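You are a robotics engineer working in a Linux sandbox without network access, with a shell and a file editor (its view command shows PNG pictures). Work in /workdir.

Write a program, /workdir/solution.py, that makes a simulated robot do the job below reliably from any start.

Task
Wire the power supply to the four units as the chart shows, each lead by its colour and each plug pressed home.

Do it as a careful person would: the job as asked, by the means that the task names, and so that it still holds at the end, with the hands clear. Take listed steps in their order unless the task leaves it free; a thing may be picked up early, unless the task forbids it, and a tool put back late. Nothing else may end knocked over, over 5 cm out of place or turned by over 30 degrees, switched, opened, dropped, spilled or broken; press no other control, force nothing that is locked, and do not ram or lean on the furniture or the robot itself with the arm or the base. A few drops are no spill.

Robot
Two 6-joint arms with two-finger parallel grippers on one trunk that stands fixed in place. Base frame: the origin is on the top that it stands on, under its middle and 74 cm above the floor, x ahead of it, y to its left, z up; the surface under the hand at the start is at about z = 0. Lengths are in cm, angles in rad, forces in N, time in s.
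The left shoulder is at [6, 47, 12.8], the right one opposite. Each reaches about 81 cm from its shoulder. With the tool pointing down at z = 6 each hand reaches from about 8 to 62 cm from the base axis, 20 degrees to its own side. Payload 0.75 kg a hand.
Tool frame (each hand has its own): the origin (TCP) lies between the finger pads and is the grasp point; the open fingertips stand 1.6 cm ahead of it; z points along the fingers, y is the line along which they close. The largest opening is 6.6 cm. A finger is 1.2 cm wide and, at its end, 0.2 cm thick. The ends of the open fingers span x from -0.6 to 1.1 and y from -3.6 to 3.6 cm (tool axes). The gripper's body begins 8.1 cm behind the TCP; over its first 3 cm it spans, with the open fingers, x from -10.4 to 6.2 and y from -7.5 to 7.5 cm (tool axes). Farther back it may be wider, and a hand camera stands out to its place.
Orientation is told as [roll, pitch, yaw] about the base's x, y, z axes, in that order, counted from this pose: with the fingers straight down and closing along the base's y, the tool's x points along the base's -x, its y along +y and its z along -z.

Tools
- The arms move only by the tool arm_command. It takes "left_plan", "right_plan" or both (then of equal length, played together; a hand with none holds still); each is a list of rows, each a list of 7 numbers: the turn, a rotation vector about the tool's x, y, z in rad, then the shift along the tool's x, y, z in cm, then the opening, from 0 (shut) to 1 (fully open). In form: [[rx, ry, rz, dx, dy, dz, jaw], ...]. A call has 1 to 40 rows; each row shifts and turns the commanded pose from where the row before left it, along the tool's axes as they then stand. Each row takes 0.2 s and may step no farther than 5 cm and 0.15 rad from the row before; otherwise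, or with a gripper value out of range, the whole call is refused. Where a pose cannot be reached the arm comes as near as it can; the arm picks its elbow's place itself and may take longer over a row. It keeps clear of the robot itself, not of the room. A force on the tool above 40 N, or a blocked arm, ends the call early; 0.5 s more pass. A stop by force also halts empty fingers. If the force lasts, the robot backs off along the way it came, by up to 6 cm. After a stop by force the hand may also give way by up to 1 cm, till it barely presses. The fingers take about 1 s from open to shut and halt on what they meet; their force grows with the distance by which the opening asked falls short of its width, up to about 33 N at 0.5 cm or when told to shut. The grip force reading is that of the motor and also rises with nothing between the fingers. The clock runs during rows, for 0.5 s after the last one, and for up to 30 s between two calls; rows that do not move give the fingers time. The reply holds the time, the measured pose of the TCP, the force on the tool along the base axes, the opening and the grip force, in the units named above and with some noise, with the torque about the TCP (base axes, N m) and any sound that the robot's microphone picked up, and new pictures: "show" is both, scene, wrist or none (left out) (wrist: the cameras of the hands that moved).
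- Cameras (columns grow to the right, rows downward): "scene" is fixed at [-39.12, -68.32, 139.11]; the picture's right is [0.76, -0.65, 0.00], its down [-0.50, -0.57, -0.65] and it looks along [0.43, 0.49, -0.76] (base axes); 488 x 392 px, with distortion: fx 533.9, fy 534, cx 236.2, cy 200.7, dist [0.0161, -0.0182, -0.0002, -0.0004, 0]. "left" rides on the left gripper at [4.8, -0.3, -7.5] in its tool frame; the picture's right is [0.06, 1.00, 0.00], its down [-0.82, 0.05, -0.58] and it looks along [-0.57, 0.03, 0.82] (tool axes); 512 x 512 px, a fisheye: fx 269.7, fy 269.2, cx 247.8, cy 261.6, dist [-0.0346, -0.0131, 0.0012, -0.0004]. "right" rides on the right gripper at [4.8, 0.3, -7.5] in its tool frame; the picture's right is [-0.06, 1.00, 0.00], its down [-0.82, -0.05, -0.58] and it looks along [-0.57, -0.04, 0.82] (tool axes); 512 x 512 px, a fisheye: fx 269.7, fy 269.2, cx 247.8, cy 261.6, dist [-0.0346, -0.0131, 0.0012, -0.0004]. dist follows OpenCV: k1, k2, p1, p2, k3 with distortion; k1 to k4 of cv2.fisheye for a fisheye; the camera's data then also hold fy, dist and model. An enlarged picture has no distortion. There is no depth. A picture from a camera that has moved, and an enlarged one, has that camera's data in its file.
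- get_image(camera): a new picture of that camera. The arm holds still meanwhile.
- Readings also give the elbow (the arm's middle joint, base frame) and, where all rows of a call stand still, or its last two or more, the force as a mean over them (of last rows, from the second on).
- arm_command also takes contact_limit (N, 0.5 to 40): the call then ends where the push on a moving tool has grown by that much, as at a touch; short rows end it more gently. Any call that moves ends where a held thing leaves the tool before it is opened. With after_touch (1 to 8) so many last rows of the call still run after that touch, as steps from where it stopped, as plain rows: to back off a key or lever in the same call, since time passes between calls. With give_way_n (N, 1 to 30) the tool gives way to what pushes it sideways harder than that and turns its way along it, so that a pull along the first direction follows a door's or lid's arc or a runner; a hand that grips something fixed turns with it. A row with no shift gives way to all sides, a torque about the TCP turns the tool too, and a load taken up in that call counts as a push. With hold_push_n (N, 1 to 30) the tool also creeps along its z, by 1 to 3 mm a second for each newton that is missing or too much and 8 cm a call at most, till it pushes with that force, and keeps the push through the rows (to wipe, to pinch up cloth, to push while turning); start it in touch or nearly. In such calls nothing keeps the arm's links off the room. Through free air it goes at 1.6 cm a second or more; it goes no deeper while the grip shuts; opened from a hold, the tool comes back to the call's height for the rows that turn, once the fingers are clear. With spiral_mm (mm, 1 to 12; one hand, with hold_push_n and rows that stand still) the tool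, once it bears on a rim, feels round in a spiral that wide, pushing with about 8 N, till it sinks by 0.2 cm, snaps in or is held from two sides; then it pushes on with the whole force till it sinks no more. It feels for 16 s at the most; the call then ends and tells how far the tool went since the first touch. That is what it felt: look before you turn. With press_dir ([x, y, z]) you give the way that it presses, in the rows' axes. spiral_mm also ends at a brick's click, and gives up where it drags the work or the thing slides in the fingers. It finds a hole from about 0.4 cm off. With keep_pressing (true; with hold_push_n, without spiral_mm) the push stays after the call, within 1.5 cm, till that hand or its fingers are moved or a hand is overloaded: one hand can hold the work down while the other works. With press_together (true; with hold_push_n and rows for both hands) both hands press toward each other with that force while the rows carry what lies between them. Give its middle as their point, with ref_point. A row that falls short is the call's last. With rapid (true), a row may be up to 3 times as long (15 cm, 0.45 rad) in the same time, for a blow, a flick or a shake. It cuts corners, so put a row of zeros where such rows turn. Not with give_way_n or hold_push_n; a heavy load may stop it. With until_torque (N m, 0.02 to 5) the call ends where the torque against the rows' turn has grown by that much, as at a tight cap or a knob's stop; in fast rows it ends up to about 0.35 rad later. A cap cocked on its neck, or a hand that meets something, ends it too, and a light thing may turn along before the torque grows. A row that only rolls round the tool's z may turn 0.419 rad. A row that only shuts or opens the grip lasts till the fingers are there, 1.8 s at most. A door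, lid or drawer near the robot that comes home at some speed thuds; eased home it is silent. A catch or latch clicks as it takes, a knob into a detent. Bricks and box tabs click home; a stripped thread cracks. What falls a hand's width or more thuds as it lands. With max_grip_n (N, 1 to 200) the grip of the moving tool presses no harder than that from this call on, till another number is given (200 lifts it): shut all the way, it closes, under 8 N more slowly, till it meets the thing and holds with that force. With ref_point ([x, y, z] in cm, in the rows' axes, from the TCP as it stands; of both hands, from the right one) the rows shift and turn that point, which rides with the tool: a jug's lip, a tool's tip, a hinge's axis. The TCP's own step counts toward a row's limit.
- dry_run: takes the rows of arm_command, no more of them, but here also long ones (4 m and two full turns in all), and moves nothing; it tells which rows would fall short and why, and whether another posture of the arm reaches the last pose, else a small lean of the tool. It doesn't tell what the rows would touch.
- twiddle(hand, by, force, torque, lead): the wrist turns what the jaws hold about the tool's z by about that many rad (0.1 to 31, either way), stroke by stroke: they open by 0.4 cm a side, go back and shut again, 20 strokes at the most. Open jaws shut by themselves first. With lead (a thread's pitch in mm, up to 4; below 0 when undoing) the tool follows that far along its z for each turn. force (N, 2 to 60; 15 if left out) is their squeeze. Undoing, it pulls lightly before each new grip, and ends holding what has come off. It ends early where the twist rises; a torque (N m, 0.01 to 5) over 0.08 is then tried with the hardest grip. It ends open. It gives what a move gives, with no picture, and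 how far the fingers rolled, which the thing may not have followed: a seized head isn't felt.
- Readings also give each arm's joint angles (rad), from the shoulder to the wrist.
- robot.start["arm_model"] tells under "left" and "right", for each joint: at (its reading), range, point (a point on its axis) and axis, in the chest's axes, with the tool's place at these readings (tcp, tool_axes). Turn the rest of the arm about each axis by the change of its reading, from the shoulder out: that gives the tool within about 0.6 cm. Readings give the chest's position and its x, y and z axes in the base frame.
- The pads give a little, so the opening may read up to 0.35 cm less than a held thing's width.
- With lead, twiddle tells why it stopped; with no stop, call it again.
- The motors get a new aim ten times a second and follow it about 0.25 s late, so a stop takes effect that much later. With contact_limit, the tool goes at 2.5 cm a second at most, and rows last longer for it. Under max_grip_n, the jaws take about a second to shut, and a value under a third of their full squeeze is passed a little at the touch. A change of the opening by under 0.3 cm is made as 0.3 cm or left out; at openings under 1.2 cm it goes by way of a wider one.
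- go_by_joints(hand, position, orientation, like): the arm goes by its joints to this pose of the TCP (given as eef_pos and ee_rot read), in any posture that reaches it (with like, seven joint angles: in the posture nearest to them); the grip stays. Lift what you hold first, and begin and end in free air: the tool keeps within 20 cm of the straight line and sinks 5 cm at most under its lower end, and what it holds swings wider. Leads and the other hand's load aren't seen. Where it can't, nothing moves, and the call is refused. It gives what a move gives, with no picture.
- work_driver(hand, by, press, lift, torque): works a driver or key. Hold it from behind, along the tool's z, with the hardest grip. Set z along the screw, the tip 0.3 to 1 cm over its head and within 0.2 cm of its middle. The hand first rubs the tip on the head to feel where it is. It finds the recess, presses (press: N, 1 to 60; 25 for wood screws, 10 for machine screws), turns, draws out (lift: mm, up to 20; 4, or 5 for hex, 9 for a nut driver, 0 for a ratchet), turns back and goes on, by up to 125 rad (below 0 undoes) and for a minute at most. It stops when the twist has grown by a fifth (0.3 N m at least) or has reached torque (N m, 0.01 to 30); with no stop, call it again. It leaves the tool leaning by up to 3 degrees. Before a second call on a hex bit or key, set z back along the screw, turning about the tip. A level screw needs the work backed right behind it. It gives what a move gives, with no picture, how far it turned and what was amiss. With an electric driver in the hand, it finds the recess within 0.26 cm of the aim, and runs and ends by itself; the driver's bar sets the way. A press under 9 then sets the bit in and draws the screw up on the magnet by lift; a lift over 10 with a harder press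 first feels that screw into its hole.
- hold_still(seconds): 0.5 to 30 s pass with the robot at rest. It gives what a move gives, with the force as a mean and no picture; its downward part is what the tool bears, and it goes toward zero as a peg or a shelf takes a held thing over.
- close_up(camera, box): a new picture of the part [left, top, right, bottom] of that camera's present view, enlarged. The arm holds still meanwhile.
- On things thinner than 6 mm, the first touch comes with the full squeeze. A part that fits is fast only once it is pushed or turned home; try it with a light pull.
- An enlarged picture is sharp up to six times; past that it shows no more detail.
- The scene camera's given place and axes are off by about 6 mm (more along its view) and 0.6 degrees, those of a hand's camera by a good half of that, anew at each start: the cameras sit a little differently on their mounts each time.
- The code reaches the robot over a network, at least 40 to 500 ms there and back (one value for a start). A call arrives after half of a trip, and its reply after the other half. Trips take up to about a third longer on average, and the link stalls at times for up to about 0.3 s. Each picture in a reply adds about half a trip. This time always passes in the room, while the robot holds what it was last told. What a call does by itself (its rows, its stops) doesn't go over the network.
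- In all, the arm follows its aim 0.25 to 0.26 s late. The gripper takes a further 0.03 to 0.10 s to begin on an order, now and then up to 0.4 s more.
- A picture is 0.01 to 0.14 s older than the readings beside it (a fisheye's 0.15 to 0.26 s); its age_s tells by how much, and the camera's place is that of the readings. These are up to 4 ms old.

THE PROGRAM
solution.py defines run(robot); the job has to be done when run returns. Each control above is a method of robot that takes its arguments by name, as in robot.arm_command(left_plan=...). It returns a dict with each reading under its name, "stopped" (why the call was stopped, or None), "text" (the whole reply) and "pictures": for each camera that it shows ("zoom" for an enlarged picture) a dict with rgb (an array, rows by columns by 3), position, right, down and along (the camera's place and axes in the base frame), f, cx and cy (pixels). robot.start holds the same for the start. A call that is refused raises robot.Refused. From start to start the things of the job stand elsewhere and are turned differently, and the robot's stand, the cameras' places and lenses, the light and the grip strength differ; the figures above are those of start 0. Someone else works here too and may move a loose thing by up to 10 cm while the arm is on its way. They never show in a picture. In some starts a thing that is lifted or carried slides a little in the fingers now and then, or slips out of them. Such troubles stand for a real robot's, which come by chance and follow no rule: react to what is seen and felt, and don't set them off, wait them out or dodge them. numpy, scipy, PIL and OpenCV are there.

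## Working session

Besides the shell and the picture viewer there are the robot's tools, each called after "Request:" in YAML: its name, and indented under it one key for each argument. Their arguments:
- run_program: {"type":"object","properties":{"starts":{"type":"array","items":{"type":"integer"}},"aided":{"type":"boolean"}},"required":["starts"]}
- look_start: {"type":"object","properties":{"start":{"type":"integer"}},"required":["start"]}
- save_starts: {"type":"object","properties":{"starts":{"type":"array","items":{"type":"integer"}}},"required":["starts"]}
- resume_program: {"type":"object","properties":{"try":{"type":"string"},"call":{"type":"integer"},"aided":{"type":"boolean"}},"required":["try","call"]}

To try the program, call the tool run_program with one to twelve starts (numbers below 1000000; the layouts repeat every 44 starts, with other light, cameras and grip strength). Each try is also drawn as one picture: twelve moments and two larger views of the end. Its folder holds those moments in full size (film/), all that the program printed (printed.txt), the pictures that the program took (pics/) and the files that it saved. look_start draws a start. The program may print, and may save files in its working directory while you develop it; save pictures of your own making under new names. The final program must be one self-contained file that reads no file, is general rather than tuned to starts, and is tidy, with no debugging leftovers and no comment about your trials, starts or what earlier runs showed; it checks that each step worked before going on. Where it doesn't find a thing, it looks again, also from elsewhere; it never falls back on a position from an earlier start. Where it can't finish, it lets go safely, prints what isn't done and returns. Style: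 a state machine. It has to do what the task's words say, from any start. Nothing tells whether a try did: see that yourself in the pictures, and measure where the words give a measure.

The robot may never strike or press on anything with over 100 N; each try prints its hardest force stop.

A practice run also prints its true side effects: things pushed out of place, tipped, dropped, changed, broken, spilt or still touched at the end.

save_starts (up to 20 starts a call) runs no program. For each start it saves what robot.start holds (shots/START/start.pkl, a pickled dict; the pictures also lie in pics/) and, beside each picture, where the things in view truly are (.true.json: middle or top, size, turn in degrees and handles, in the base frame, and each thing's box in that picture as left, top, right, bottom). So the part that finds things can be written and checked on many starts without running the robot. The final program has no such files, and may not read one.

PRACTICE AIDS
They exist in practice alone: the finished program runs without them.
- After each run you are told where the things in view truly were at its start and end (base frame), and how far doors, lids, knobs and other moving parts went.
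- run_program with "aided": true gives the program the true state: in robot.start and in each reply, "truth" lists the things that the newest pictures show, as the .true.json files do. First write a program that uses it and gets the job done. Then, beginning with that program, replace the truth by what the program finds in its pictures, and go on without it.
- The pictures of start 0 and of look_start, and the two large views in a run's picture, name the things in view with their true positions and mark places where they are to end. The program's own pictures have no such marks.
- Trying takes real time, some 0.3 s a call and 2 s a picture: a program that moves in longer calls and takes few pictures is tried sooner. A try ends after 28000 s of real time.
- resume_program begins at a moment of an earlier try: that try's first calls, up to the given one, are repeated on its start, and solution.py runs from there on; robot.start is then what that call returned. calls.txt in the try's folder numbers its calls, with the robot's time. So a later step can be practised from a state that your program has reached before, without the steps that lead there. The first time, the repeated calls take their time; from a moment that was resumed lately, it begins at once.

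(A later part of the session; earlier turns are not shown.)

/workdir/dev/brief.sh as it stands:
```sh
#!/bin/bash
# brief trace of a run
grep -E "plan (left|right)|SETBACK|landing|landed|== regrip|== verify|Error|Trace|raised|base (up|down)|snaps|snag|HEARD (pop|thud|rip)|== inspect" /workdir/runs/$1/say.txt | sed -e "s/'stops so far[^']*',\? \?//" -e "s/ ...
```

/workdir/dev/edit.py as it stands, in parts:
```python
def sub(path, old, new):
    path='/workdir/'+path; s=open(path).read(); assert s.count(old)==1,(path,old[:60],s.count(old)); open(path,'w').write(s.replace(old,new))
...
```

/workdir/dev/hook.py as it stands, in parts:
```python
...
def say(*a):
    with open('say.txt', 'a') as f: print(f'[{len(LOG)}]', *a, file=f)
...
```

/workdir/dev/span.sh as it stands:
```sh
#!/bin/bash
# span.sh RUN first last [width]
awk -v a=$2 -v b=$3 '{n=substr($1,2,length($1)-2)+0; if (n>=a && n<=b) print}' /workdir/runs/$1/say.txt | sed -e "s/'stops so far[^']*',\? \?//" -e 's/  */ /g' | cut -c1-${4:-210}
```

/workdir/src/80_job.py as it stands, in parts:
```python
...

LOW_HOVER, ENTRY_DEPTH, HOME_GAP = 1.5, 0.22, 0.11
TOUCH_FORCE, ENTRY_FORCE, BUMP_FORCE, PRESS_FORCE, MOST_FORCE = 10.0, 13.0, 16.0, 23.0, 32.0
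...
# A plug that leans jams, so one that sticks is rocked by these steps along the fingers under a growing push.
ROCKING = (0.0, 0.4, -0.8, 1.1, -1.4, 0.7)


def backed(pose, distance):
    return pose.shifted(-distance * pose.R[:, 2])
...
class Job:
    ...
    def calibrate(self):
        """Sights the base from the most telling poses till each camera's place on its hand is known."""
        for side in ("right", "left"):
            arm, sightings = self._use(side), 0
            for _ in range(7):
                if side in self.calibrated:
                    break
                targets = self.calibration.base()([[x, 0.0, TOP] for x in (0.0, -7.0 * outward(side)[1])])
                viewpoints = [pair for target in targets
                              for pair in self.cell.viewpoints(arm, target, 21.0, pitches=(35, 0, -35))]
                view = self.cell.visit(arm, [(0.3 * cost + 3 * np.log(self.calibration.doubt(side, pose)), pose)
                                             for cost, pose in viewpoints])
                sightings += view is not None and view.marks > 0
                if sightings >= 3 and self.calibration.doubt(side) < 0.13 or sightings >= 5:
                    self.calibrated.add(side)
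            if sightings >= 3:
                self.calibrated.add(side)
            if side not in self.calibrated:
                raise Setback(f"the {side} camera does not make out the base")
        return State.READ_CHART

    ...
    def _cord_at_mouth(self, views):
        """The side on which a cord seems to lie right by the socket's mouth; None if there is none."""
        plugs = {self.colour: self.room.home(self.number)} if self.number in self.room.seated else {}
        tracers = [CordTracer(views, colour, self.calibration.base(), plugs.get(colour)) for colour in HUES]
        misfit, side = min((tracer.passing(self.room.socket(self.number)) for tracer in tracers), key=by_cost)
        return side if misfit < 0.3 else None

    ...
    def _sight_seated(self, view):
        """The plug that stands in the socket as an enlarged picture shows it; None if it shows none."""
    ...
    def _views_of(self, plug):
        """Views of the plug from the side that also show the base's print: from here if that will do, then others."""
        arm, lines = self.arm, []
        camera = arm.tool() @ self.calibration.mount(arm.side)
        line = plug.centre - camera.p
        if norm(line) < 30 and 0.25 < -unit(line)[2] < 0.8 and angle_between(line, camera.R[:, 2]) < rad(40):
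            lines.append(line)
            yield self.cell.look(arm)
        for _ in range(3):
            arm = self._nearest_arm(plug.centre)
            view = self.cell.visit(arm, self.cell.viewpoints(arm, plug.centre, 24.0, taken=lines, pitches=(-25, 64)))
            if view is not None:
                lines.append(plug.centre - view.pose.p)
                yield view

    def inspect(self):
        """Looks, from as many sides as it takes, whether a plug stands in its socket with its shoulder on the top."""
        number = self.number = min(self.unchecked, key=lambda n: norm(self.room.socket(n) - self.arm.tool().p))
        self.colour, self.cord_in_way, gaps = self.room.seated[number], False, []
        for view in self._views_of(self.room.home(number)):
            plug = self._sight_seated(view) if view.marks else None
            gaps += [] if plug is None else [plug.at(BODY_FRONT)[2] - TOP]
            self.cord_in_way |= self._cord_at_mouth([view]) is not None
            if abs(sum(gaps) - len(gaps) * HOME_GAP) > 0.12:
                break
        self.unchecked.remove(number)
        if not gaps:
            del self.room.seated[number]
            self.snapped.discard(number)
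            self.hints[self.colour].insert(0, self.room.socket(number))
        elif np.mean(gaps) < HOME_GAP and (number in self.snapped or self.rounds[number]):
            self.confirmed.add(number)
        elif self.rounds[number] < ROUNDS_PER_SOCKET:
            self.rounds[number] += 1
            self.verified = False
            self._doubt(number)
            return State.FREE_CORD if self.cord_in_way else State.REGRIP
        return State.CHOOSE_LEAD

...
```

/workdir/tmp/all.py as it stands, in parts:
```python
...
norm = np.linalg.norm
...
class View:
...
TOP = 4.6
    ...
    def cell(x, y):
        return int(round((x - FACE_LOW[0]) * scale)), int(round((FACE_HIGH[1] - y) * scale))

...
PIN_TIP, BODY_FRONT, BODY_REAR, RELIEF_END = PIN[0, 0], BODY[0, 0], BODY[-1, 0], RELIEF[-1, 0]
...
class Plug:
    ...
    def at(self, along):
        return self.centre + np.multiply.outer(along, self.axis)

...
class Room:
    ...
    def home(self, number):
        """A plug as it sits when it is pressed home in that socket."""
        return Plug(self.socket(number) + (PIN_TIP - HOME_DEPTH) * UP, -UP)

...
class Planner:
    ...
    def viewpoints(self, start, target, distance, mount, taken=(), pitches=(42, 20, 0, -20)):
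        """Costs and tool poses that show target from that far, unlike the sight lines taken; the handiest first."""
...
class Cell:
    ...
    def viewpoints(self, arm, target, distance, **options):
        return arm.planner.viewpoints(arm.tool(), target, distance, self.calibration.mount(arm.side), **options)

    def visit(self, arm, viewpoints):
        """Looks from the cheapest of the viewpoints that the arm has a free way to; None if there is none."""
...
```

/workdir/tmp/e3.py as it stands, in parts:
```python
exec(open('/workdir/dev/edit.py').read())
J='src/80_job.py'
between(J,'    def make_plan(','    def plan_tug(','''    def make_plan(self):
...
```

```bash
cd /workdir && dev/brief.sh 051_start97 260; sed -n '/^def restore/,/^def run/p' dev/trace.py; n=$(grep -n "== free_cord" runs/051_start97/say.txt | head -1 | cut -d: -f1); sed -n "$((n-12)),$((n+14))p" runs/051_start97/say.txt | sed 's/  */ /g' | cut -c1-200
```

```text
[5] plan right 58 cost 4.8 green [14.27 10.69 0.88] D 
[46] plan right -90 cost 18.4 red [37.33 -7.17 0.57] (array([ 26.05, -17.49, 0.64]), -85) 
[70] plan left 44 cost 15.1 red [ 26.31 -17.65 0.65] LAMP 
[90] landing [15.29 14.49 0.64] cs -160 bearing 170
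[91] landed TRUE [19.0, 11.7, 1.9] y-164 t36 [32.1, 11.3, 9.7] y-81 t5
[112] == inspect red t=550 wall=1426
[126] !! SETBACK free_cord the left arm was stopped ['stopped in row 1 (left hand): the held thing left the tool; the commanded pose is now the measured one']
[130] == inspect red t=578 wall=1515
[134] wall 1520
def restore(robot, folder, calls):
    first, _ = pickle.load(open(f'/workdir/runs/{folder}/log.pkl', 'rb'))
    snap = [s for s in pickle.load(open(f'/workdir/runs/{folder}/snaps.pkl', 'rb')) if s['calls'] == calls][0]
    first['pictures'] = {c: dict(p, rgb=cv2.imdecode(p['rgb'], 1)) for c, p in first['pictures'].items()}
    robot.first = robot._pack(first); robot.start = first; job = Job(robot); OFFSET[0] = calls
    job.cell.reply = robot.hold_still(seconds=.5)
    job.calibration.x, job.calibration.cov, job.wiring, job.hints = snap['x'], snap['cov'], snap['wiring'], snap['hints']
    job.room.chart = Pose(*snap['chart']); job.room.seated.update(snap['seated'])
    for c, v in snap['loose'].items(): job.room.loose[c] = [Plug(*p) for p in v]
    for s, (R, p, sure, jaw) in snap['aims'].items():
        a = job.cell.arms[s]; a.aim, a.aim_is_sure, a.jaw = Pose(R, p), sure, jaw
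    job.arm = job.cell.arms[snap['side']]; job.base_found = job.surveyed = True; job.calibrated = set(SIDES)
    job.unchecked, job.confirmed = snap.get('unchecked', []), snap.get('confirmed', set())
    job.unhooked = snap.get('unhooked', set())
    job.find_base = lambda: State.CHOOSE_LEAD
    return job
RESUME = None
def run(robot):
[106] nudge [-0.01 0.09 -0.39] tip [ 0.1 0.06 -0.9 ] F [-4.6 1.5 20.7] 1.15
[107] nudge [-0.07 0.01 -0.24] tip [ 0.11 0.06 -0.92] F [-2.2 0.4 23.8] 1.15
[108] relax [] [32.87 11.89 7.11] [ 4.7 -3.9 3.7]
[108] == release red t=542 wall=1398
[109] relax [] [32.87 11.89 7.11] [ 4. -3.3 4.5]
[110] grip 2.6 2.52 [32.82 11.93 7.06]
[112] feel [ 0. 0. 10.] [35.98 12.82 18.45] [ 1.7 -2.6 -6.3]
[112] == choose_lead red t=550 wall=1426
[112] == inspect red t=550 wall=1426
[114] look left marks 18 tool [27.83 19.52 18.62] resid [-0.02 -0.03 -0.05]
[115] seated LAMP [32.02 11.66 6.33] ax[ 0.04 -0.08 -1. ] s0.78 gap 0.39 dist 25 TRUE [19.5, 11.2, 1.5] y-132 t53 [32.1, 11.2, 6.0] y-82 t0
[115] cord at mouth -30 1
[115] == free_cord red t=554 wall=1434
[117] look left marks 15 tool [29.2 17.4 16.5] resid [ 0.01 0.01 -0.19]
[119] look left marks 16 tool [25.84 7.54 15.58] resid [-0.04 0.03 -0.01]
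[119] cord at mouth -45 2
[121] look left marks 13 tool [28.79 14.47 13. ] resid [-0.03 0.04 -0.05]
[125] steered [30.69 12.9 6.66] [-0.08 0.26 0.03] [-5. 6.4 4.6]
[125] near [30.78 12.81 6.28] [ 0.24 -0.24 -0.94] [0.71 0.71 0. ] [30.61 13.16 6.69] [-5. 6.4 4.6]
[126] !! SETBACK free_cord the left arm was stopped ['stopped in row 1 (left hand): the held thing left the tool; the commanded pose is now the measured one']
[126] == recover red t=571 wall=1485
[127] relax ["stopped in row 2 (left hand): the force on the tool changed by as much as was asked; the commanded pose now lies on the row's line, as far along as the tool got"] [30.62 13.04 6.68] [-2.
[128] grip 2.6 2.56 [30.69 13.06 6.71]
[130] feel [0. 0. 6.] [29.81 14.22 16.04] [ 0.6 -2.4 -6. ]
[130] == choose_lead red t=578 wall=1515
[130] == inspect red t=578 wall=1515
[133] look left marks 15 tool [28.01 19.37 17.74] resid [-0.12 0.07 0.01]
```

```bash
cd /workdir && cat > tmp/gaps.py <<'E'
import re,glob,sys
import numpy as np
rows=[]
for d in sorted(sum((glob.glob(f'/workdir/runs/{a}*') for a in sys.argv[1:]),[])):
    state=None
    try: L=open(d+'/say.txt').read().split('\n')
    except: continue
    for l in L:
        m=re.match(r'\[(\d+)\] == (\w+)',l)
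        if m: state=m[2]; sid=m[1]
        m=re.match(r'\[(\d+)\]\s+seated (\w+) \[\s*([-\d.]+)\s+([-\d.]+)\s+([-\d.]+)\s*\].*s([\d.]+) gap ([-\d.]+) dist (\d+) TRUE (.*)',l)
        if m:
            p=np.array([float(m[3]),float(m[4])]); ts=[np.array(eval(t)) for t in re.findall(r'\[[-\d., ]+\]',m[9])]
            if not ts: continue
            t=min(ts,key=lambda t:np.linalg.norm(t[:2]-p))
            if np.linalg.norm(t[:2]-p)<2: rows.append((d[-12:],sid,state,float(m[6]),float(m[7]),int(m[8]),t[2]))
for st in ('inspect','regrip'):
  R=[r for r in rows if r[2]==st]
  s=np.array([r[3] for r in R]); e=np.array([r[4]-(r[6]-6.0) for r in R]); dist=np.array([r[5] for r in R])
  print(st,len(R))
  for lo,hi in ((.6,.8),(.8,.88),(.88,.93),(.93,.96),(.96,1.01)):
    for dl,dh in ((0,20),(20,40)):
        k=(s>=lo)&(s<hi)&(dist>=dl)&(dist<dh)
        if k.sum(): print(f' s {lo}-{hi} d {dl}-{dh} n {k.sum()} mean {e[k].mean():.3f} sd {e[k].std():.3f} min {e[k].min():.2f} max {e[k].max():.2f}')
print(sorted(set(r[6] for r in rows)))
E
python tmp/gaps.py 04 05
```

```text
inspect 168
 s 0.6-0.8 d 0-20 n 6 mean -0.045 sd 0.053 min -0.10 max 0.05
 s 0.6-0.8 d 20-40 n 12 mean 0.166 sd 0.244 min -0.12 max 0.55
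 s 0.8-0.88 d 0-20 n 4 mean 0.115 sd 0.155 min -0.03 max 0.35
 s 0.8-0.88 d 20-40 n 6 mean 0.102 sd 0.185 min -0.12 max 0.36
 s 0.88-0.93 d 0-20 n 1 mean 0.010 sd 0.000 min 0.01 max 0.01
 s 0.88-0.93 d 20-40 n 7 mean 0.140 sd 0.221 min -0.17 max 0.37
 s 0.93-0.96 d 0-20 n 6 mean 0.005 sd 0.080 min -0.10 max 0.16
 s 0.93-0.96 d 20-40 n 8 mean 0.166 sd 0.156 min -0.04 max 0.41
 s 0.96-1.01 d 0-20 n 40 mean 0.018 sd 0.056 min -0.11 max 0.14
 s 0.96-1.01 d 20-40 n 78 mean 0.049 sd 0.161 min -0.28 max 0.65
regrip 116
 s 0.6-0.8 d 0-20 n 13 mean 0.145 sd 0.094 min 0.03 max 0.38
 s 0.8-0.88 d 0-20 n 17 mean 0.045 sd 0.076 min -0.08 max 0.24
 s 0.88-0.93 d 0-20 n 4 mean 0.085 sd 0.072 min -0.01 max 0.18
 s 0.93-0.96 d 0-20 n 14 mean 0.087 sd 0.079 min -0.07 max 0.21
 s 0.96-1.01 d 0-20 n 62 mean 0.065 sd 0.096 min -0.24 max 0.35
 s 0.96-1.01 d 20-40 n 6 mean 0.100 sd 0.100 min -0.09 max 0.21
[np.float64(6.0), np.float64(6.1), np.float64(6.2), np.float64(6.3), np.float64(6.4), np.float64(6.5)]
```

```bash
cd /workdir && sed -n '/def viewpoints/,$p' src/75_cell.py; cat > tmp/gaps2.py <<'E'
import re,glob,sys,pickle
import numpy as np
rows=[]
for d in sorted(sum((glob.glob(f'/workdir/runs/{a}*') for a in sys.argv[1:]),[])):
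    state=None; log=None
    try: L=open(d+'/say.txt').read().split('\n')
    except: continue
    for l in L:
        m=re.match(r'\[(\d+)\] == (\w+)',l)
        if m: state=m[2]; sid=m[1]
        m=re.match(r'\[(\d+)\]\s+look \w+ marks (\d+)',l)
        if m: marks=int(m[2])
        m=re.match(r'\[(\d+)\]\s+seated (\w+) \[\s*([-\d.]+)\s+([-\d.]+)\s+([-\d.]+)\s*\].*s([\d.]+) gap ([-\d.]+) dist (\d+) TRUE (.*)',l)
        if m and state=='inspect':
            p=np.array([float(m[3]),float(m[4]),6]); ts=[np.array(eval(t)) for t in re.findall(r'\[[-\d., ]+\]',m[9])]
            if not ts: continue
            t=min(ts,key=lambda t:np.linalg.norm(t[:2]-p[:2]))
            if log is None: log=pickle.load(open(d+'/log.pkl','rb'))[1]
            pic=log[int(m[1])-1][2]['pictures'].get('zoom')
            if pic is None: continue
            v=p-np.array(pic['position']); el=np.degrees(np.arcsin(-v[2]/np.linalg.norm(v)))
            if np.linalg.norm(t[:2]-p[:2])<2: rows.append((float(m[6]),float(m[7])-(t[2]-6),int(m[8]),el,marks))
R=np.array(rows); R=R[R[:,0]>.9]
for dl,dh in ((0,20),(20,40)):
  for lo,hi in ((0,28),(28,35),(35,45),(45,70)):
    for ml,mh in ((0,12),(12,17),(17,40)):
        k=(R[:,2]>=dl)&(R[:,2]<dh)&(R[:,3]>=lo)&(R[:,3]<hi)&(R[:,4]>=ml)&(R[:,4]<mh); e=R[k,1]
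        if k.sum(): print(f'd {dl}-{dh} el {lo}-{hi} marks {ml}-{mh} n {k.sum()} mean {e.mean():.3f} sd {e.std():.3f} min {e.min():.2f} max {e.max():.2f}')
E
python tmp/gaps2.py 04 05
```

```text
    def viewpoints(self, arm, target, distance, **options):
        return arm.planner.viewpoints(arm.tool(), target, distance, self.calibration.mount(arm.side), **options)

    def visit(self, arm, viewpoints):
        """Looks from the cheapest of the viewpoints that the arm has a free way to; None if there is none."""
        for _, pose in sorted(viewpoints, key=by_cost)[:4]:
            way = arm.way_to(pose, FULL_OPENING)
            if way is not None:
                arm.travel(pose, FULL_OPENING, way=way)
                return self.look(arm)
        return None

    def look_round(self, arm, target, distance, count=2):
        """Views of target along different lines of sight."""
        views = []
        for _ in range(count):
            view = self.visit(arm, self.viewpoints(arm, target, distance, taken=[target - v.pose.p for v in views]))
            if view is not None:
                views.append(view)
        return views
d 0-20 el 0-28 marks 0-12 n 1 mean 0.090 sd 0.000 min 0.09 max 0.09
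d 0-20 el 0-28 marks 12-17 n 2 mean 0.025 sd 0.025 min -0.00 max 0.05
d 0-20 el 0-28 marks 17-40 n 1 mean 0.060 sd 0.000 min 0.06 max 0.06
d 0-20 el 28-35 marks 0-12 n 1 mean -0.040 sd 0.000 min -0.04 max -0.04
d 0-20 el 28-35 marks 12-17 n 17 mean 0.032 sd 0.056 min -0.11 max 0.16
d 0-20 el 28-35 marks 17-40 n 1 mean 0.010 sd 0.000 min 0.01 max 0.01
d 0-20 el 35-45 marks 0-12 n 10 mean -0.036 sd 0.035 min -0.10 max 0.02
d 0-20 el 35-45 marks 12-17 n 6 mean 0.018 sd 0.072 min -0.10 max 0.14
d 0-20 el 35-45 marks 17-40 n 1 mean 0.000 sd 0.000 min 0.00 max 0.00
d 0-20 el 45-70 marks 0-12 n 6 mean 0.047 sd 0.055 min -0.03 max 0.14
d 0-20 el 45-70 marks 12-17 n 1 mean 0.040 sd 0.000 min 0.04 max 0.04
d 20-40 el 0-28 marks 0-12 n 1 mean 0.020 sd 0.000 min 0.02 max 0.02
d 20-40 el 35-45 marks 0-12 n 20 mean -0.051 sd 0.074 min -0.16 max 0.10
d 20-40 el 35-45 marks 12-17 n 9 mean 0.072 sd 0.217 min -0.28 max 0.41
d 20-40 el 35-45 marks 17-40 n 3 mean 0.067 sd 0.098 min -0.05 max 0.19
d 20-40 el 45-70 marks 0-12 n 15 mean 0.185 sd 0.219 min -0.08 max 0.65
d 20-40 el 45-70 marks 12-17 n 24 mean 0.050 sd 0.123 min -0.23 max 0.30
d 20-40 el 45-70 marks 17-40 n 17 mean 0.091 sd 0.130 min -0.24 max 0.37
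```

```bash
cd /workdir && sed -n '235,$p' src/65_planner.py; grep -n "def tool_axes" -A6 src/10_geometry.py; cat dev/load.py
```

```text
        R = np.array([pose.R] * len(shifts))
        costs = (doubts + 3 * angle_between(shifts[:, None], -exits)).min(axis=1) \
            + 0.2 * sum(self.cost(R, pose.p + share * shifts, opening, room=0.0) for share in (0.5, 1)) \
            + sum(5 * (norm(shifts - shift, axis=1) < 1) for shift in blocked)
        return shifts[np.argsort(costs)[:np.isfinite(costs).sum()]]

    def _leg(self, start, end, style):
        """Tool poses from start to end: straight, by the joints, or straight but turned as by the joints."""
        q0, q1 = (self.kinematics.solve(pose.R, pose.p)[0] for pose in (start, end))
        offset = start.offset_to(end)
        count = int(max(norm(offset[:3]) / 3, norm(offset[3:]) / 0.13,
                        0 if style == "straight" else np.abs(q1 - q0).max() / 0.13)) + 1
        shares = np.arange(1, count + 1) / count
        if style == "straight":
            return [start.nudged(offset * share) for share in shares]
        swung = [self.kinematics.forward(q0 + (q1 - q0) * share)[0] for share in shares[:-1]] + [end]
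        if style == "joints":
            return swung
        return [Pose(pose.R, start.p + offset[:3] * share) for pose, share in zip(swung, shares)]

    def _raised(self, R, p, height):
        """The pose lifted to that height, and drawn in toward the shoulder where the arm is too short for that."""
        if height <= p[2]:
            return Pose(R, p)
        p = np.array([p[0], p[1], height])
        lacking = max(0.0, 3.0 - self.kinematics.solve(R, p)[3])
        return Pose(R, p + 1.5 * lacking * unit((self.kinematics.shoulder - p) * [1, 1, 0]))

    def _ways(self, start, goal, heights, bulge):
        """Ways that rise to one of the heights, cross with that bulge and come down; the hand may turn as it rises."""
        def crossing(first):
            poses = self._leg(first, last, style)
            shares = np.sin(np.linspace(0, np.pi, len(poses) + 1)[1:])
            return [pose.shifted(share * bulge) for pose, share in zip(poses, shares)] \
                + self._leg(last, goal, "straight")

        clear = start.shifted(4 * UP)
        for height, style in itertools.product(heights, ("straight", "turned", "joints")):
            above, last = self._raised(start.R, start.p, height), self._raised(goal.R, goal.p, height)
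            yield self._leg(start, above, "straight") + crossing(above)
            if height > clear.p[2] + 4:
                for R in (goal.R, turn_onto(start.R[:, 2], -UP) @ start.R):
                    above = self._raised(R, start.p, height)
                    yield self._leg(start, clear, "straight") + self._leg(clear, above, style) + crossing(above)

    def route(self, start, goal, opening, held=None, anchor=None, heights=(0, 12, 15, 19, 24, 30, 36), bulge=0.0):
        """The best free way from start to goal, with the held plug's cord ending at anchor; None if there is none."""
        ends = self.clearance(*stacked([start, goal]), opening, held)
        if ends[1] < -0.5:
            return None
        cords, best, least = self.room.cords(), None, np.inf
        bulges = np.array([(bulge, 0.0, dome) for dome in ((0,) if anchor is None else DOMES)])
        for poses in itertools.chain(*(self._ways(start, goal, heights, each) for each in bulges)):
            R, p = stacked([start] + poses)
            slack, steps = self.slack(R, p), np.diff(self.kinematics.solve(R, p)[0], axis=0)
            if np.any(slack < np.minimum(slack[0], 0) - 0.03) or np.abs(steps).max() > 0.45:
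                continue
            needed = np.minimum(1.2, np.minimum(ends[0] + 0.1 * norm(p - start.p, axis=1),
                                                ends[1] + 0.1 * norm(p - goal.p, axis=1)) - 0.4)
            gaps = self.clearance(R, p, opening, held)
            if np.any(gaps < needed):
                continue
            sweeps = norm(np.diff(p[:, :2], axis=0), axis=1) + 12 * norm(np.diff(R, axis=0), axis=(1, 2))
            cost = 0.1 * len(poses) + 0.06 * np.sum(np.clip(4 - gaps, 0, 4) ** 2) \
                + self.brushing(R[1:], p[1:], opening, cords) @ (0.1 + 0.15 * sweeps)
            if anchor is not None:
                cost += tether_cost(anchor, R, p, held)
            if cost < least:
                best, least = poses, cost
        if best is None and bulge < 10:
            return self.route(start, goal, opening, held, anchor, heights, bulge + 6)
        return best

    def viewpoints(self, start, target, distance, mount, taken=(), pitches=(42, 20, 0, -20)):
        """Costs and tool poses that show target from that far, unlike the sight lines taken; the handiest first."""
        sight = np.array([-np.sin(rad(18)), 0.0, np.cos(rad(18))])
        R = np.array([tool_axes(yaw, pitch) for yaw in np.arange(12) * np.pi / 6 for pitch in rad(pitches)])
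        eyes = target - distance * R @ sight
        p = eyes - R @ mount.p
        now = self.kinematics.solve(start.R, start.p)[0]
        costs = self.cost(R, p, FULL_OPENING, self.room.cords() * 3, room=2.0) \
            + 0.4 * np.abs(self.kinematics.solve(R, p)[0] - now).max(axis=1) + 0.02 * norm(p - start.p, axis=1) \
            + 3 * np.array([behind_blocks(self.room.calibration.base(), eye, target) for eye in eyes])
        for line in taken:
            costs += 6 * np.clip(1 - angle_between(target - eyes, line) / rad(35), 0, 1)
        return [(costs[k], Pose(R[k], p[k])) for k in np.argsort(costs) if np.isfinite(costs[k])]
70:def tool_axes(yaw, pitch=0.0):
71-    """Tool axes turned by yaw; a positive pitch points the fingers toward the camera's side."""
72-    return turn(UP * yaw) @ turn([0, pitch, 0]) @ FINGERS_DOWN
73-
74-
75-class Pose:
76-    """A rigid transform: axes as the columns of R, origin at p."""
import glob,pickle,sys,json,time
sys.path.insert(0,'/workdir')
exec(compile(''.join(open(f).read() for f in sorted(glob.glob('/workdir/src/*.py'))),'/workdir/tmp/all.py','exec'))
open('/workdir/tmp/all.py','w').write(''.join(open(f).read() for f in sorted(glob.glob('/workdir/src/*.py'))))
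from mont import mont
np.set_printoptions(precision=2,suppress=True,linewidth=170)
def read_pose(r,h): return Pose(Rotation.from_euler('xyz',r[h+'_ee_rot']).as_matrix()@FINGERS_DOWN,r[h+'_eef_pos'])
def truth(rep,name): return [t for t in rep.get('truth',[]) if t['name']==name]
def base_pose(t): return Pose(turn(UP*rad(t['yaw'])),[*t['centre'][:2],0])
def load_run(f):
    d=pickle.load(open(f'/workdir/runs/{f}/log.pkl','rb'))
    def unpack(r):
        r=dict(r); r['pictures']={c:dict(p,rgb=cv2.imdecode(p['rgb'],1) if p['rgb'].ndim<3 else p['rgb']) for c,p in r.get('pictures',{}).items()}; return r
    if isinstance(d,tuple): return unpack(d[0]),[(n,kw,unpack(r)) for n,kw,r in d[1]]
    return unpack(d[0][1]),[(t,{},unpack(r)) for t,r in d[1:]]
class Fake:
    def __init__(s,start): s.start=start
def draw_plug(view,plug,im=None,colour=None):
    im=view.rgb[...,::-1].copy() if im is None else im
    if colour: im[np.abs(view.colour_depth(colour))<.5]=(255,0,255)
    pts,_,tr=plug_outline(plug.centre[None],plug.axis[None],view.pose.p)
    for p,t,s in zip(view.pixels(pts[0]),tr[0],view.shows(pts[0])): cv2.circle(im,tuple(np.round(p*16).astype(int).tolist()),20,(0,255,0) if t and s else (0,0,255),-1,cv2.LINE_AA,4)
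    for a in (PIN_TIP,RELIEF_END): cv2.circle(im,tuple(np.round(view.pixels(plug.at(a))*16).astype(int).tolist()),30,(255,255,0),-1,cv2.LINE_AA,4)
    return im
def replay_views(f,cell,side='left',learn=True):
    """views of a logged run: list of (index, view, truth, tool)"""
    first,log=load_run(f); out=[]; a=cell.arms[side]; last=None
    for i,(n,kw,r) in enumerate(log):
        if side+'_eef_pos' in r: cell.reply=r
        for c,p in r['pictures'].items():
            if c==side:
                v=cell._hand_view(a,p); v.marks=cell._sight_base(a,v); last=v
            elif c=='zoom' and kw.get('camera')==side:
                v=View(p,cell.calibration.mount(side),a.opening(),last.light); v.pose=last.pose; v.marks=last.marks
            else: continue
            out.append((i+1,v,r.get('truth',[]),a.tool()))
    return out
_RUNS={}
def at_calls(run,idx):
    """cell as calibrated before these calls, and their views"""
    if run not in _RUNS: _RUNS[run]=(pickle.load(open(f'/workdir/runs/{run}/log.pkl','rb')),pickle.load(open(f'/workdir/runs/{run}/snaps.pkl','rb')))
    (first,log),snaps=_RUNS[run]
    un=lambda r:dict(r,pictures={c:dict(p,rgb=cv2.imdecode(p['rgb'],1)) for c,p in r['pictures'].items()})
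    cell=Cell(Fake(un(first))); s=([s for s in snaps if s['calls']<=idx[0]] or snaps[:1])[-1]
    cell.calibration.x,cell.calibration.cov=s['x'].copy(),s['cov'].copy(); cell.room.chart=Pose(*s['chart']); cell.room.seated.update(s['seated'])
    for c,v in s['loose'].items(): cell.room.loose[c]=[Plug(*p) for p in v]
    views=[]
    for i in idx:
        r=un(log[i-1][2]); cell.reply=next(x[2] for x in log[i-1::-1] if 'left_eef_pos' in x[2])
        (c,p),=r['pictures'].items(); a=cell.arms[c]; v=cell._hand_view(a,p); v.marks=cell._sight_base(a,v); views.append(v)
    return cell,views,r.get('truth',[])
def finds(run):
    """(colour, [look call indices]) of each look_round in find_plugs"""
    import re; out=[]; state=None; cur=[]
    for l in open(f'/workdir/runs/{run}/say.txt'):
        m=re.match(r'\[(\d+)\] (.*)',l)
        if not m: continue
        if m[2].startswith('== '): state=m[2].split()[1:3]; cur=[]
        elif m[2].startswith('look') and state[0]=='find_plugs': cur.append(int(m[1]))
        elif m[2].startswith('  note') and cur: out.append((state[1],cur)); cur=[]
    return out
```

```bash
cd /workdir && python - <<'E'
exec(open('dev/edit.py').read())
sub('src/80_job.py','''            view = self.cell.visit(arm, self.cell.viewpoints(arm, plug.centre, 24.0, taken=lines, pitches=(-25, 64)))
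''','''            view = self.cell.visit(arm, [
                (cost + toll, pose) for distance, pitches, toll in INSPECTIONS
                for cost, pose in self.cell.viewpoints(arm, plug.centre, distance, taken=lines, pitches=pitches)])
''')
sub('src/80_job.py','''ROCKING = (0.0, 0.4, -0.8, 1.1, -1.4, 0.7)
''','''ROCKING = (0.0, 0.4, -0.8, 1.1, -1.4, 0.7)
# A plug's height is best judged from near and low down. The ways of looking: distance, the hand's pitches, and cost.
INSPECTIONS = ((18.5, (-38, -25), 0.0), (24.0, (-25, 64), 3.0))
''')
sub('src/80_job.py','''        self.colour, self.cord_in_way, gaps = self.room.seated[number], False, []
        for view in self._views_of(self.room.home(number)):
            plug = self._sight_seated(view) if view.marks else None
            gaps += [] if plug is None else [plug.at(BODY_FRONT)[2] - TOP]
            self.cord_in_way |= self._cord_at_mouth([view]) is not None
            if abs(sum(gaps) - len(gaps) * HOME_GAP) > 0.12:
                break
        self.unchecked.remove(number)
        if not gaps:
''','''        self.colour, self.cord_in_way, excesses = self.room.seated[number], False, []
        for view in self._views_of(self.room.home(number)):
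            plug = self._sight_seated(view) if view.marks else None
            if plug is not None:
                trust = 1.0 if plug.score > 0.88 and norm(plug.centre - view.pose.p) < 21 else 0.25
                excesses.append(trust * (plug.at(BODY_FRONT)[2] - TOP - HOME_GAP))
            self.cord_in_way |= self._cord_at_mouth([view]) is not None
            if abs(sum(excesses)) > 0.08:
                break
        self.unchecked.remove(number)
        if not excesses:
''')
sub('src/80_job.py','''        elif np.mean(gaps) < HOME_GAP and (number''','''        elif sum(excesses) < 0 and (number''')
E
awk 'length>120' src/*.py; grep -n "snaps" runs/050_start91/say.txt | cut -c1-400; ./build.sh "RESUME=('050_start91', 374)" "STOP['calls']=75" "_R=restore
def restore(*a):
    job=_R(*a); job.snapped=set(job.room.seated); job.cell.strained=True; return job"
```

```text
668:[667] snaps [(30, 0), (40, 0), (77, 1), (113, 2), (153, 3), (172, 3), (208, 4), (302, 5), (330, 5), (374, 6), (403, 6), (459, 6), (514, 6), (555, 6), (560, 6), (581, 6), (619, 7), (662, 8), (666, 8)] wall 2558
```

Request:
resume_program:
  try: "050_start91"
  call: 374
  aided: true

```text
start 91: the program ran to its end; ended at 609 s after 86 calls; force stops 1, the hardest at 40 N; side effects: none; picture: runs/052_start91/film.png
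truly, at the start (base frame, cm): red lead middle [28.4, 6.7, 0.3]; red plug middle [19.4, 7.8, 0.7], turned 96.0 degrees; red plug middle [19.8, 3.6, 0.7], turned 96.0 degrees; blue lead middle [32.3, 46.7, 0.3]; blue plug middle [24.0, 43.0, 0.7], turned 127.0 degrees; blue plug middle [26.5, 39.7, 0.7], turned 127.0 degrees; yellow lead middle [24.5, 26.6, 0.3]; yellow plug middle [15.7, 24.1, 0.7], turned 119.0 degrees; yellow plug middle [17.8, 20.5, 0.7], turned 119.0 degrees; green lead middle [32.6, -8.4, 0.3]; green plug middle [23.6, -6.9, 0.7], turned 94.0 degrees; green plug middle [23.8, -11.1, 0.7], turned 94.0 degrees; machine base middle [37.1, 12.5, 2.3], turned -90.0 degrees; wiring chart middle [60.5, 19.7, 13.3], turned -87.0 degrees; new temperature probe middle [35.3, -33.0, 2.8], turned -90.0 degrees; probe holder middle [35.3, -33.0, 1.2], turned -90.0 degrees
truly, at the end (base frame, cm): red lead middle [28.4, 6.7, 0.3]; red plug middle [19.4, 7.8, 0.7], turned 96.0 degrees; red plug middle [19.8, 3.6, 0.7], turned 96.0 degrees; blue lead middle [35.4, 17.0, 7.6]; blue plug middle [42.3, 15.8, 6.0], turned 76.0 degrees; blue plug middle [32.9, 22.4, 6.0], turned -56.0 degrees; yellow lead middle [37.7, 3.5, 12.3]; yellow plug middle [32.9, 2.6, 6.0], turned -43.0 degrees; yellow plug middle [42.3, 9.1, 6.0], turned -1.0 degrees; green lead middle [38.6, 10.3, 8.9]; green plug middle [32.9, 15.8, 6.0], turned 68.0 degrees; green plug middle [42.2, 2.6, 6.0], turned -168.0 degrees; machine base middle [37.1, 12.5, 2.3], turned -90.0 degrees; wiring chart middle [60.5, 19.7, 13.3], turned -87.0 degrees; head cover middle [33.1, -53.2, 6.7], turned -90.0 degrees; new temperature probe middle [35.3, -33.0, 2.8], turned -90.0 degrees
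```

```bash
cd /workdir && grep -E "== |seated |cord at|SETBACK|snag|limit" runs/052_start91/say.txt | sed -e 's/  */ /g' -e 's/TRUE.*//' -e 's/ax\[[^]]*\]//' | grep -v choose_lead | cut -c1-170
```

```text
[1] == inspect None t=509 wall=1274
[4] seated BRUSH [32.9 16.01 6.21]  s0.97 gap 0.28 dist 19 
[4] cord at mouth -165 1
[4] == free_cord green t=512 wall=1283
[8] cord at mouth -135 2
[27] == regrip green t=545 wall=1413
[30] seated BRUSH [33.07 15.91 6.01]  s0.97 gap 0.06 dist 18 
[33] seated BRUSH [33.03 15.97 6.03]  s0.91 gap 0.08 dist 15 
[38] seated BRUSH [32.97 15.96 6.02]  s0.92 gap 0.08 dist 11 
[41] == press green t=558 wall=1440
[52] cord at mouth -45 1
[53] == release green t=570 wall=1488
[57] == inspect green t=575 wall=1498
[59] seated BRUSH [33.06 15.93 5.98]  s0.97 gap 0.04 dist 16 
[59] cord at mouth 165 1
[62] seated BRUSH [33.07 15.98 6.03]  s0.96 gap 0.09 dist 19 
[62] cord at mouth -150 1
[62] == inspect green t=579 wall=1507
[64] seated PUMP [33.03 22.54 6.02]  s0.82 gap 0.07 dist 22 
[64] cord at mouth -30 1
[67] seated PUMP [33.13 22.58 6.02]  s0.97 gap 0.08 dist 20 
[70] seated PUMP [33.15 22.48 5.99]  s0.96 gap 0.05 dist 19 
[70] cord at mouth 180 1
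[70] == inspect blue t=586 wall=1520
[72] seated B [42.64 15.71 5.85]  s0.96 gap -0.07 dist 28 
[75] seated B [42.4 15.8 5.95]  s0.97 gap 0.01 dist 19 
[75] == inspect blue t=590 wall=1529
[77] seated C [42.46 9.07 5.94]  s0.94 gap 0.02 dist 25 
[77] cord at mouth 180 1
[80] seated C [42.47 9.4 6.05]  s0.97 gap 0.11 dist 19 
[83] seated C [42.38 9.22 6.08]  s0.97 gap 0.14 dist 19 
[86] seated C [42.49 9.24 5.97]  s0.97 gap 0.02 dist 19 
```

```bash
cd /workdir && python - <<'E'
import pickle
for run in ('052_start91','050_start91','050_start72','050_start97'):
  first,log=pickle.load(open(f'/workdir/runs/{run}/log.pkl','rb'))
  for i,(n,kw,r) in enumerate(log):
    if r.get('stopped') and 'limit' in r['text']: print(run,i+1,r['stopped'])
E
dev/span.sh 052_start91 8 27 170
```

```text
050_start91 295 stopped in row 2 (right hand): the force on the tool passed its limit at 40 N (the readings are from after the stop); the commanded pose is now the measured one
050_start91 399 stopped in row 2 (left hand): the force on the tool passed its limit at 40 N (the readings are from after the stop); the commanded pose is now the measured one
050_start91 452 stopped in row 4 (left hand): the force on the tool passed its limit at 40 N (the readings are from after the stop); the commanded pose is now the measured one
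050_start91 507 stopped in row 4 (left hand): the force on the tool passed its limit at 40 N (the readings are from after the stop); the commanded pose is now the measured one
050_start72 549 stopped in row 4 (right hand): the force on the tool passed its limit at 40 N (the readings are from after the stop); the commanded pose is now the measured one
050_start97 357 stopped in row 5 (right hand): the force on the tool passed its limit at 40 N (the readings are from after the stop); the commanded pose is now the measured one
050_start97 362 stopped in row 5 (right hand): the force on the tool passed its limit at 40 N (the readings are from after the stop); the commanded pose is now the measured one
050_start97 403 stopped in row 4 (left hand): the force on the tool passed its limit at 40 N (the readings are from after the stop); the commanded pose is now the measured one
[8] look left marks 16 tool [29.64 11.12 16.26] resid [0.01 0.02 0.02]
[8] cord at mouth -135 2
[10] look left marks 11 tool [33.98 16.95 13.16] resid [ 0.01 -0.03 -0.12]
[14] steered [33.91 16.75 6.48] [-0.14 -0.12 0.06] [ 2.5 -1.8 5.2]
[14] near [33.91 16.75 6.08] [ 0. 0. -1.] [ 0.71 -0.71 0. ] [33.77 16.63 6.55] [ 2.5 -1.8 5.2]
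[15] grip 1.9 1.87 [33.81 16.62 6.51]
[16] steered [33.91 16.75 6.18] [ 0.02 -0.11 0.11] [ 1.8 -2.6 5.1]
[17] steered [33.91 16.75 6.18] [ 0.02 -0.04 0.03] [ 2. -2.9 5.6]
[18] steered [33.42 16.26 6.18] [0.51 0.46 0.04] [ 5.8 -3.7 12. ]
[19] steered [32.92 15.76 6.18] [1. 0.95 0.04] [-1.2 10.8 10.2]
[20] steered [32.43 15.27 6.18] [0.86 0.77 0.02] [ 0.6 12. 9. ]
[21] steered [32. 14.84 6.18] [0.46 0.39 0.03] [ 0.5 12.3 4.9]
[22] steered [31.58 14.42 6.18] [0.27 0.15 0.01] [3.7 8.8 9.2]
[23] steered [31.58 14.42 6.18] [0.25 0.14 0.01] [4.9 9.7 9.1]
[24] relax [] [31.82 14.56 6.2 ] [-2.5 1.6 5.7]
[25] grip 2.6 2.46 [32.11 14.78 6.2 ]
[27] feel [0. 0. 8.] [31.8 14.87 17.2 ] [ 1.3 -0.3 -6.9]
[27] == regrip green t=545 wall=1413
```

```bash
cd /workdir && sed -i 's/^LOW_HOVER, ENTRY_DEPTH, HOME_GAP = 1.5, 0.22, 0.11/LOW_HOVER, ENTRY_DEPTH, HOME_GAP = 1.5, 0.22, 0.14/' src/80_job.py && grep -n "HOME_GAP" src/*.py dev/trace.py; ./build.sh "RESUME=('050_start97', 297)" "STOP['calls']=50" "_R=restore
def restore(*a):
    job=_R(*a); job.arm=arm=job.cell.arms['right']; arm.aim=arm.reading(); arm.aim_is_sure=False; arm.jaw=0
    arm.held=Plug([.04,0,1.29],[.89,0,.46]); job.colour='green'; job.number=SOCKET_NAMES.index('D')
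    def first():
        free=arm.comes_free(); say('comes free',free,arm.tool().p,arm.force()); return State.RELEASE
    job.find_base=first
    return job"
```

```text
src/80_job.py:33:LOW_HOVER, ENTRY_DEPTH, HOME_GAP = 1.5, 0.22, 0.14
src/80_job.py:682:                excesses.append(trust * (plug.at(BODY_FRONT)[2] - TOP - HOME_GAP))
```

Request:
resume_program:
  try: "050_start97"
  call: 346
  aided: true

```text
start 97: the program ran to its end; ended at 515 s after 53 calls; force stops 1, the hardest at 40 N; side effects: none; picture: runs/053_start97/film.png
truly, at the start (base frame, cm): red lead middle [44.3, -6.5, 0.3]; red plug middle [37.9, -3.4, 0.7], turned 81.0 degrees; red plug middle [37.2, -7.5, 0.7], turned 81.0 degrees; blue lead middle [37.0, 47.6, 0.3]; blue plug middle [28.0, 49.1, 0.7], turned 94.0 degrees; blue plug middle [28.2, 44.9, 0.7], turned 94.0 degrees; yellow lead middle [40.4, 37.9, 0.3]; yellow plug middle [31.5, 40.0, 0.7], turned 90.0 degrees; yellow plug middle [31.5, 35.8, 0.7], turned 90.0 degrees; green lead middle [23.7, -8.0, 0.3]; green plug middle [14.8, -10.2, 0.7], turned 117.0 degrees; green plug middle [16.7, -13.9, 0.7], turned 117.0 degrees; machine base middle [36.5, 14.2, 2.3], turned -94.0 degrees; new temperature probe middle [32.0, -31.1, 2.8], turned -94.0 degrees; wiring chart middle [60.3, 10.4, 13.3], turned -102.0 degrees; probe holder middle [32.0, -31.1, 1.2], turned -94.0 degrees
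truly, at the end (base frame, cm): red lead middle [44.3, -6.5, 0.3]; red plug middle [37.9, -3.4, 0.7], turned 81.0 degrees; red plug middle [37.2, -7.5, 0.7], turned 81.0 degrees; blue lead middle [39.5, 22.4, 8.4]; blue plug middle [32.8, 24.0, 6.0], turned 84.0 degrees; blue plug middle [41.3, 16.4, 6.0], turned 11.0 degrees; yellow lead middle [37.5, 5.6, 11.7]; yellow plug middle [30.4, 4.4, 6.0], turned -64.0 degrees; yellow plug middle [40.5, 9.8, 6.0], turned -2.0 degrees; green lead middle [36.9, 11.1, 9.4]; green plug middle [32.0, 17.5, 6.0], turned -69.0 degrees; green plug middle [39.7, 3.2, 6.3], turned -168.0 degrees; machine base middle [35.8, 13.7, 2.3], turned -97.0 degrees; wiring chart middle [60.3, 10.4, 13.3], turned -102.0 degrees; new temperature probe middle [32.0, -31.1, 2.8], turned -94.0 degrees; probe holder middle [32.0, -31.1, 1.2], turned -94.0 degrees
```

```bash
cd /workdir && dev/span.sh 053_start97 0 53 200 | sed 's/TRUE.*t[0-9] \[/T[/' | head -70
```

```text
[2] relax ["stopped in row 2 (right hand): the force on the tool changed by as much as was asked; the commanded pose now lies on the row's line, as far along as the tool got"] [41.02 3.72 6.09] [-0.1 
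[3] snag [0. 0. 4.5] [41.04 3.72 6.1 ] [1. 0.2 2.6]
[3] comes free False [41.04 3.72 6.1 ] [1. 0.2 2.6]
[3] == release green t=456 wall=194
[4] relax ["stopped in row 2 (right hand): the force on the tool changed by as much as was asked; the commanded pose now lies on the row's line, as far along as the tool got"] [41.04 3.71 6.09] [-3.1 
[5] grip 2.6 2.56 [41.03 3.71 6.09]
[7] feel [0. 0. 8.] [41.45 0.13 15.54] [ 2.3 2.4 -6.1]
[7] == choose_lead green t=464 wall=203
[7] == inspect green t=464 wall=203
[8] look right marks 12 tool [41.41 0.13 15.57] resid [-0.04 -0.04 -0.04]
[9] seated D [41.07 4.46 6.35] ax[ 0.01 0.01 -1. ] s0.97 gap 0.40 dist 17 T[41.0, 4.1, 6.3] y-170 t3
[9] == regrip green t=464 wall=205
[12] look right marks 9 tool [39.44 -0.01 13.26] resid [-0.01 -0.07 -0.17]
[13] seated D [41.01 4.64 6.34] ax[-0.02 -0.1 -0.99] s0.97 gap 0.40 dist 18 T[41.0, 4.1, 6.3] y-170 t3
[15] look right marks 10 tool [39.94 2.18 13.12] resid [-0.04 0.04 -0.06]
[16] seated D [41.09 4.61 6.14] ax[-0.01 -0.1 -0.99] s0.97 gap 0.21 dist 16 T[41.0, 4.1, 6.3] y-170 t3
[20] look right marks 9 tool [40.98 4.56 9.35] resid [-0.03 -0.04 -0.08]
[21] seated D [40.98 4.59 6.28] ax[ 0. -0.07 -1. ] s0.97 gap 0.34 dist 11 T[41.0, 4.1, 6.3] y-170 t3
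[24] grip 0.0 1.15 [40.84 4.29 9.03]
[24] == press green t=475 wall=240
[24] bear 23.0 [41.02 3.98 9.62]
[25] nudge [-0.09 -0.56 -1.26] tip [-0.21 0.3 -0.59] F [5.5 8.3 6.3] 1.15
[26] nudge [-0.08 -0.55 -1.26] tip [-0.23 0.2 -0.61] F [ 6.3 9.2 14.1] 1.15
[27] nudge [-0.06 -0.48 -1.26] tip [-0.24 0.03 -0.65] F [ 6.7 8.9 19.5] 1.15
[28] nudge [ 0.06 -0.2 -0.67] tip [-0.2 -0.07 -0.74] F [-3.2 -1.7 19.2] 1.15
[29] nudge [ 0.02 -0.14 -0.73] tip [-0.23 -0.11 -1.03] F [-5.1 -3.3 21.2] 1.19
[30] nudge [-0.11 -0.14 -0.57] tip [-0.27 -0.25 -1.59] F [-4.2 -2.9 20. ] 1.17
[31] relax [] [40.82 3.83 8.05] [-6.3 -8. 6. ]
[32] look right marks 6 tool [40.82 3.82 8.05] resid [-0.05 -0.01 -0.05]
[32] cord at mouth 180 1
[33] held [1.03 0.01 3.02] ax[0.55 0.01 0.83] s0.91 change 0.60 world [41.08 4.65 4.98] ax[-0.01 0.02 -1. ] s0.91 tip [-0.06 0.27 -1.86] T[40.9, 3.8, 6.2] y-169 t5
[34] relax [] [40.82 3.82 8.05] [-0.5 -0.9 6.7]
[35] snag [0. 0. 4.5] [39.65 3.16 8.22] [3.7 2.9 2.4]
[35] == release green t=489 wall=314
[36] relax ["stopped in row 2 (right hand): the force on the tool changed by as much as was asked; the commanded pose now lies on the row's line, as far along as the tool got"] [39.68 3.2 8.23] [6.7 8
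[37] grip 2.6 2.56 [39.69 3.21 8.25]
[39] feel [0. 0. 2.] [39.1 1.13 12.91] [ 2.6 2.7 -6.1]
[39] == choose_lead green t=494 wall=332
[39] == inspect green t=494 wall=332
[40] look right marks 0 tool [39.1 1.13 12.91] resid [ 0. 0. -0.]
[40] cord at mouth 165 1
[43] look right marks 0 tool [33.92 3.79 13. ] resid [-0. -0. -0.]
[43] cord at mouth -90 1
[45] look right marks 8 tool [41.4 -2.43 13.26] resid [-0.15 -0.08 -0.08]
[46] seated D None dist 19 T[39.7, 3.2, 6.3] y-168 t2
[46] cord at mouth -150 1
[48] look right marks 13 tool [35.06 0.51 13.2 ] resid [-0.01 0.04 0. ]
[49] seated D [39.94 3.69 6.35] ax[-0.01 0.04 -1. ] s0.96 gap 0.40 dist 18 T[39.7, 3.2, 6.3] y-168 t2
[49] == free_cord green t=509 wall=359
[51] look right marks 15 tool [34.62 -0.02 16.49] resid [ 0.01 0.02 -0.03]
[53] look right marks 10 tool [40.45 -2.79 16.44] resid [-0.06 -0.06 -0.15]
[53] == regrip green t=515 wall=369
[53] snaps [(304, 6), (336, 6)] wall 369
```

```bash
cd /workdir && for f in runs/0[345]*/say.txt; do awk '/== regrip/{r=1} /== /{if($3!="regrip")r=0} r&&/grip 0.0/{printf "%s ",$4}' $f; done; echo; grep -n "RELIEF_GRIP\|FINGER_HULL =" src/*.py
```

```text
0.62 0.56 0.5 0.53 0.56 0.61 0.62 0.62 0.62 0.59 0.55 1.1 0.6 0.56 0.65 0.57 0.6 0.6 0.6 0.56 0.52 0.55 0.55 0.55 0.57 0.63 0.59 0.54 0.59 0.61 0.59 0.61 0.62 0.6 1.09 0.51 0.51 0.61 0.61 0.62 0.62 0.59 0.53 0.61 0.61 0.61 0.62 0.56 0.58 0.58 0.58 0.61 1.15 
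src/20_view.py:6:FINGER_HULL = np.array([(-0.6, -0.03, 1.65), (0.8, -0.03, 1.65), (0.8, 0.2, 1.65), (-0.6, 0.2, 1.65),
src/65_planner.py:9:FINGERTIP, APPROACH, BACK_OFF, RELIEF_GRIP, HOVER, TETHER = 1.6, 7.0, 4.0, -1.93, 3.7, 20.0
src/65_planner.py:57:    return Plug(np.array([0.45, 0.0, 1.3]) - RELIEF_GRIP * axis, axis)
src/80_job.py:734:            self.mouth, relief = arm.reckoning(view)([self.room.socket(self.number), plug.at(RELIEF_GRIP)])
src/80_job.py:736:                arm.steer(backed(Pose(self.seat.R, relief - self.seat.R @ held.at(RELIEF_GRIP)), gap), 0.85)
src/80_job.py:740:        arm.held = Plug(arm.tool().local(relief) * [1, 0, 1] - RELIEF_GRIP * held.axis, held.axis)
```

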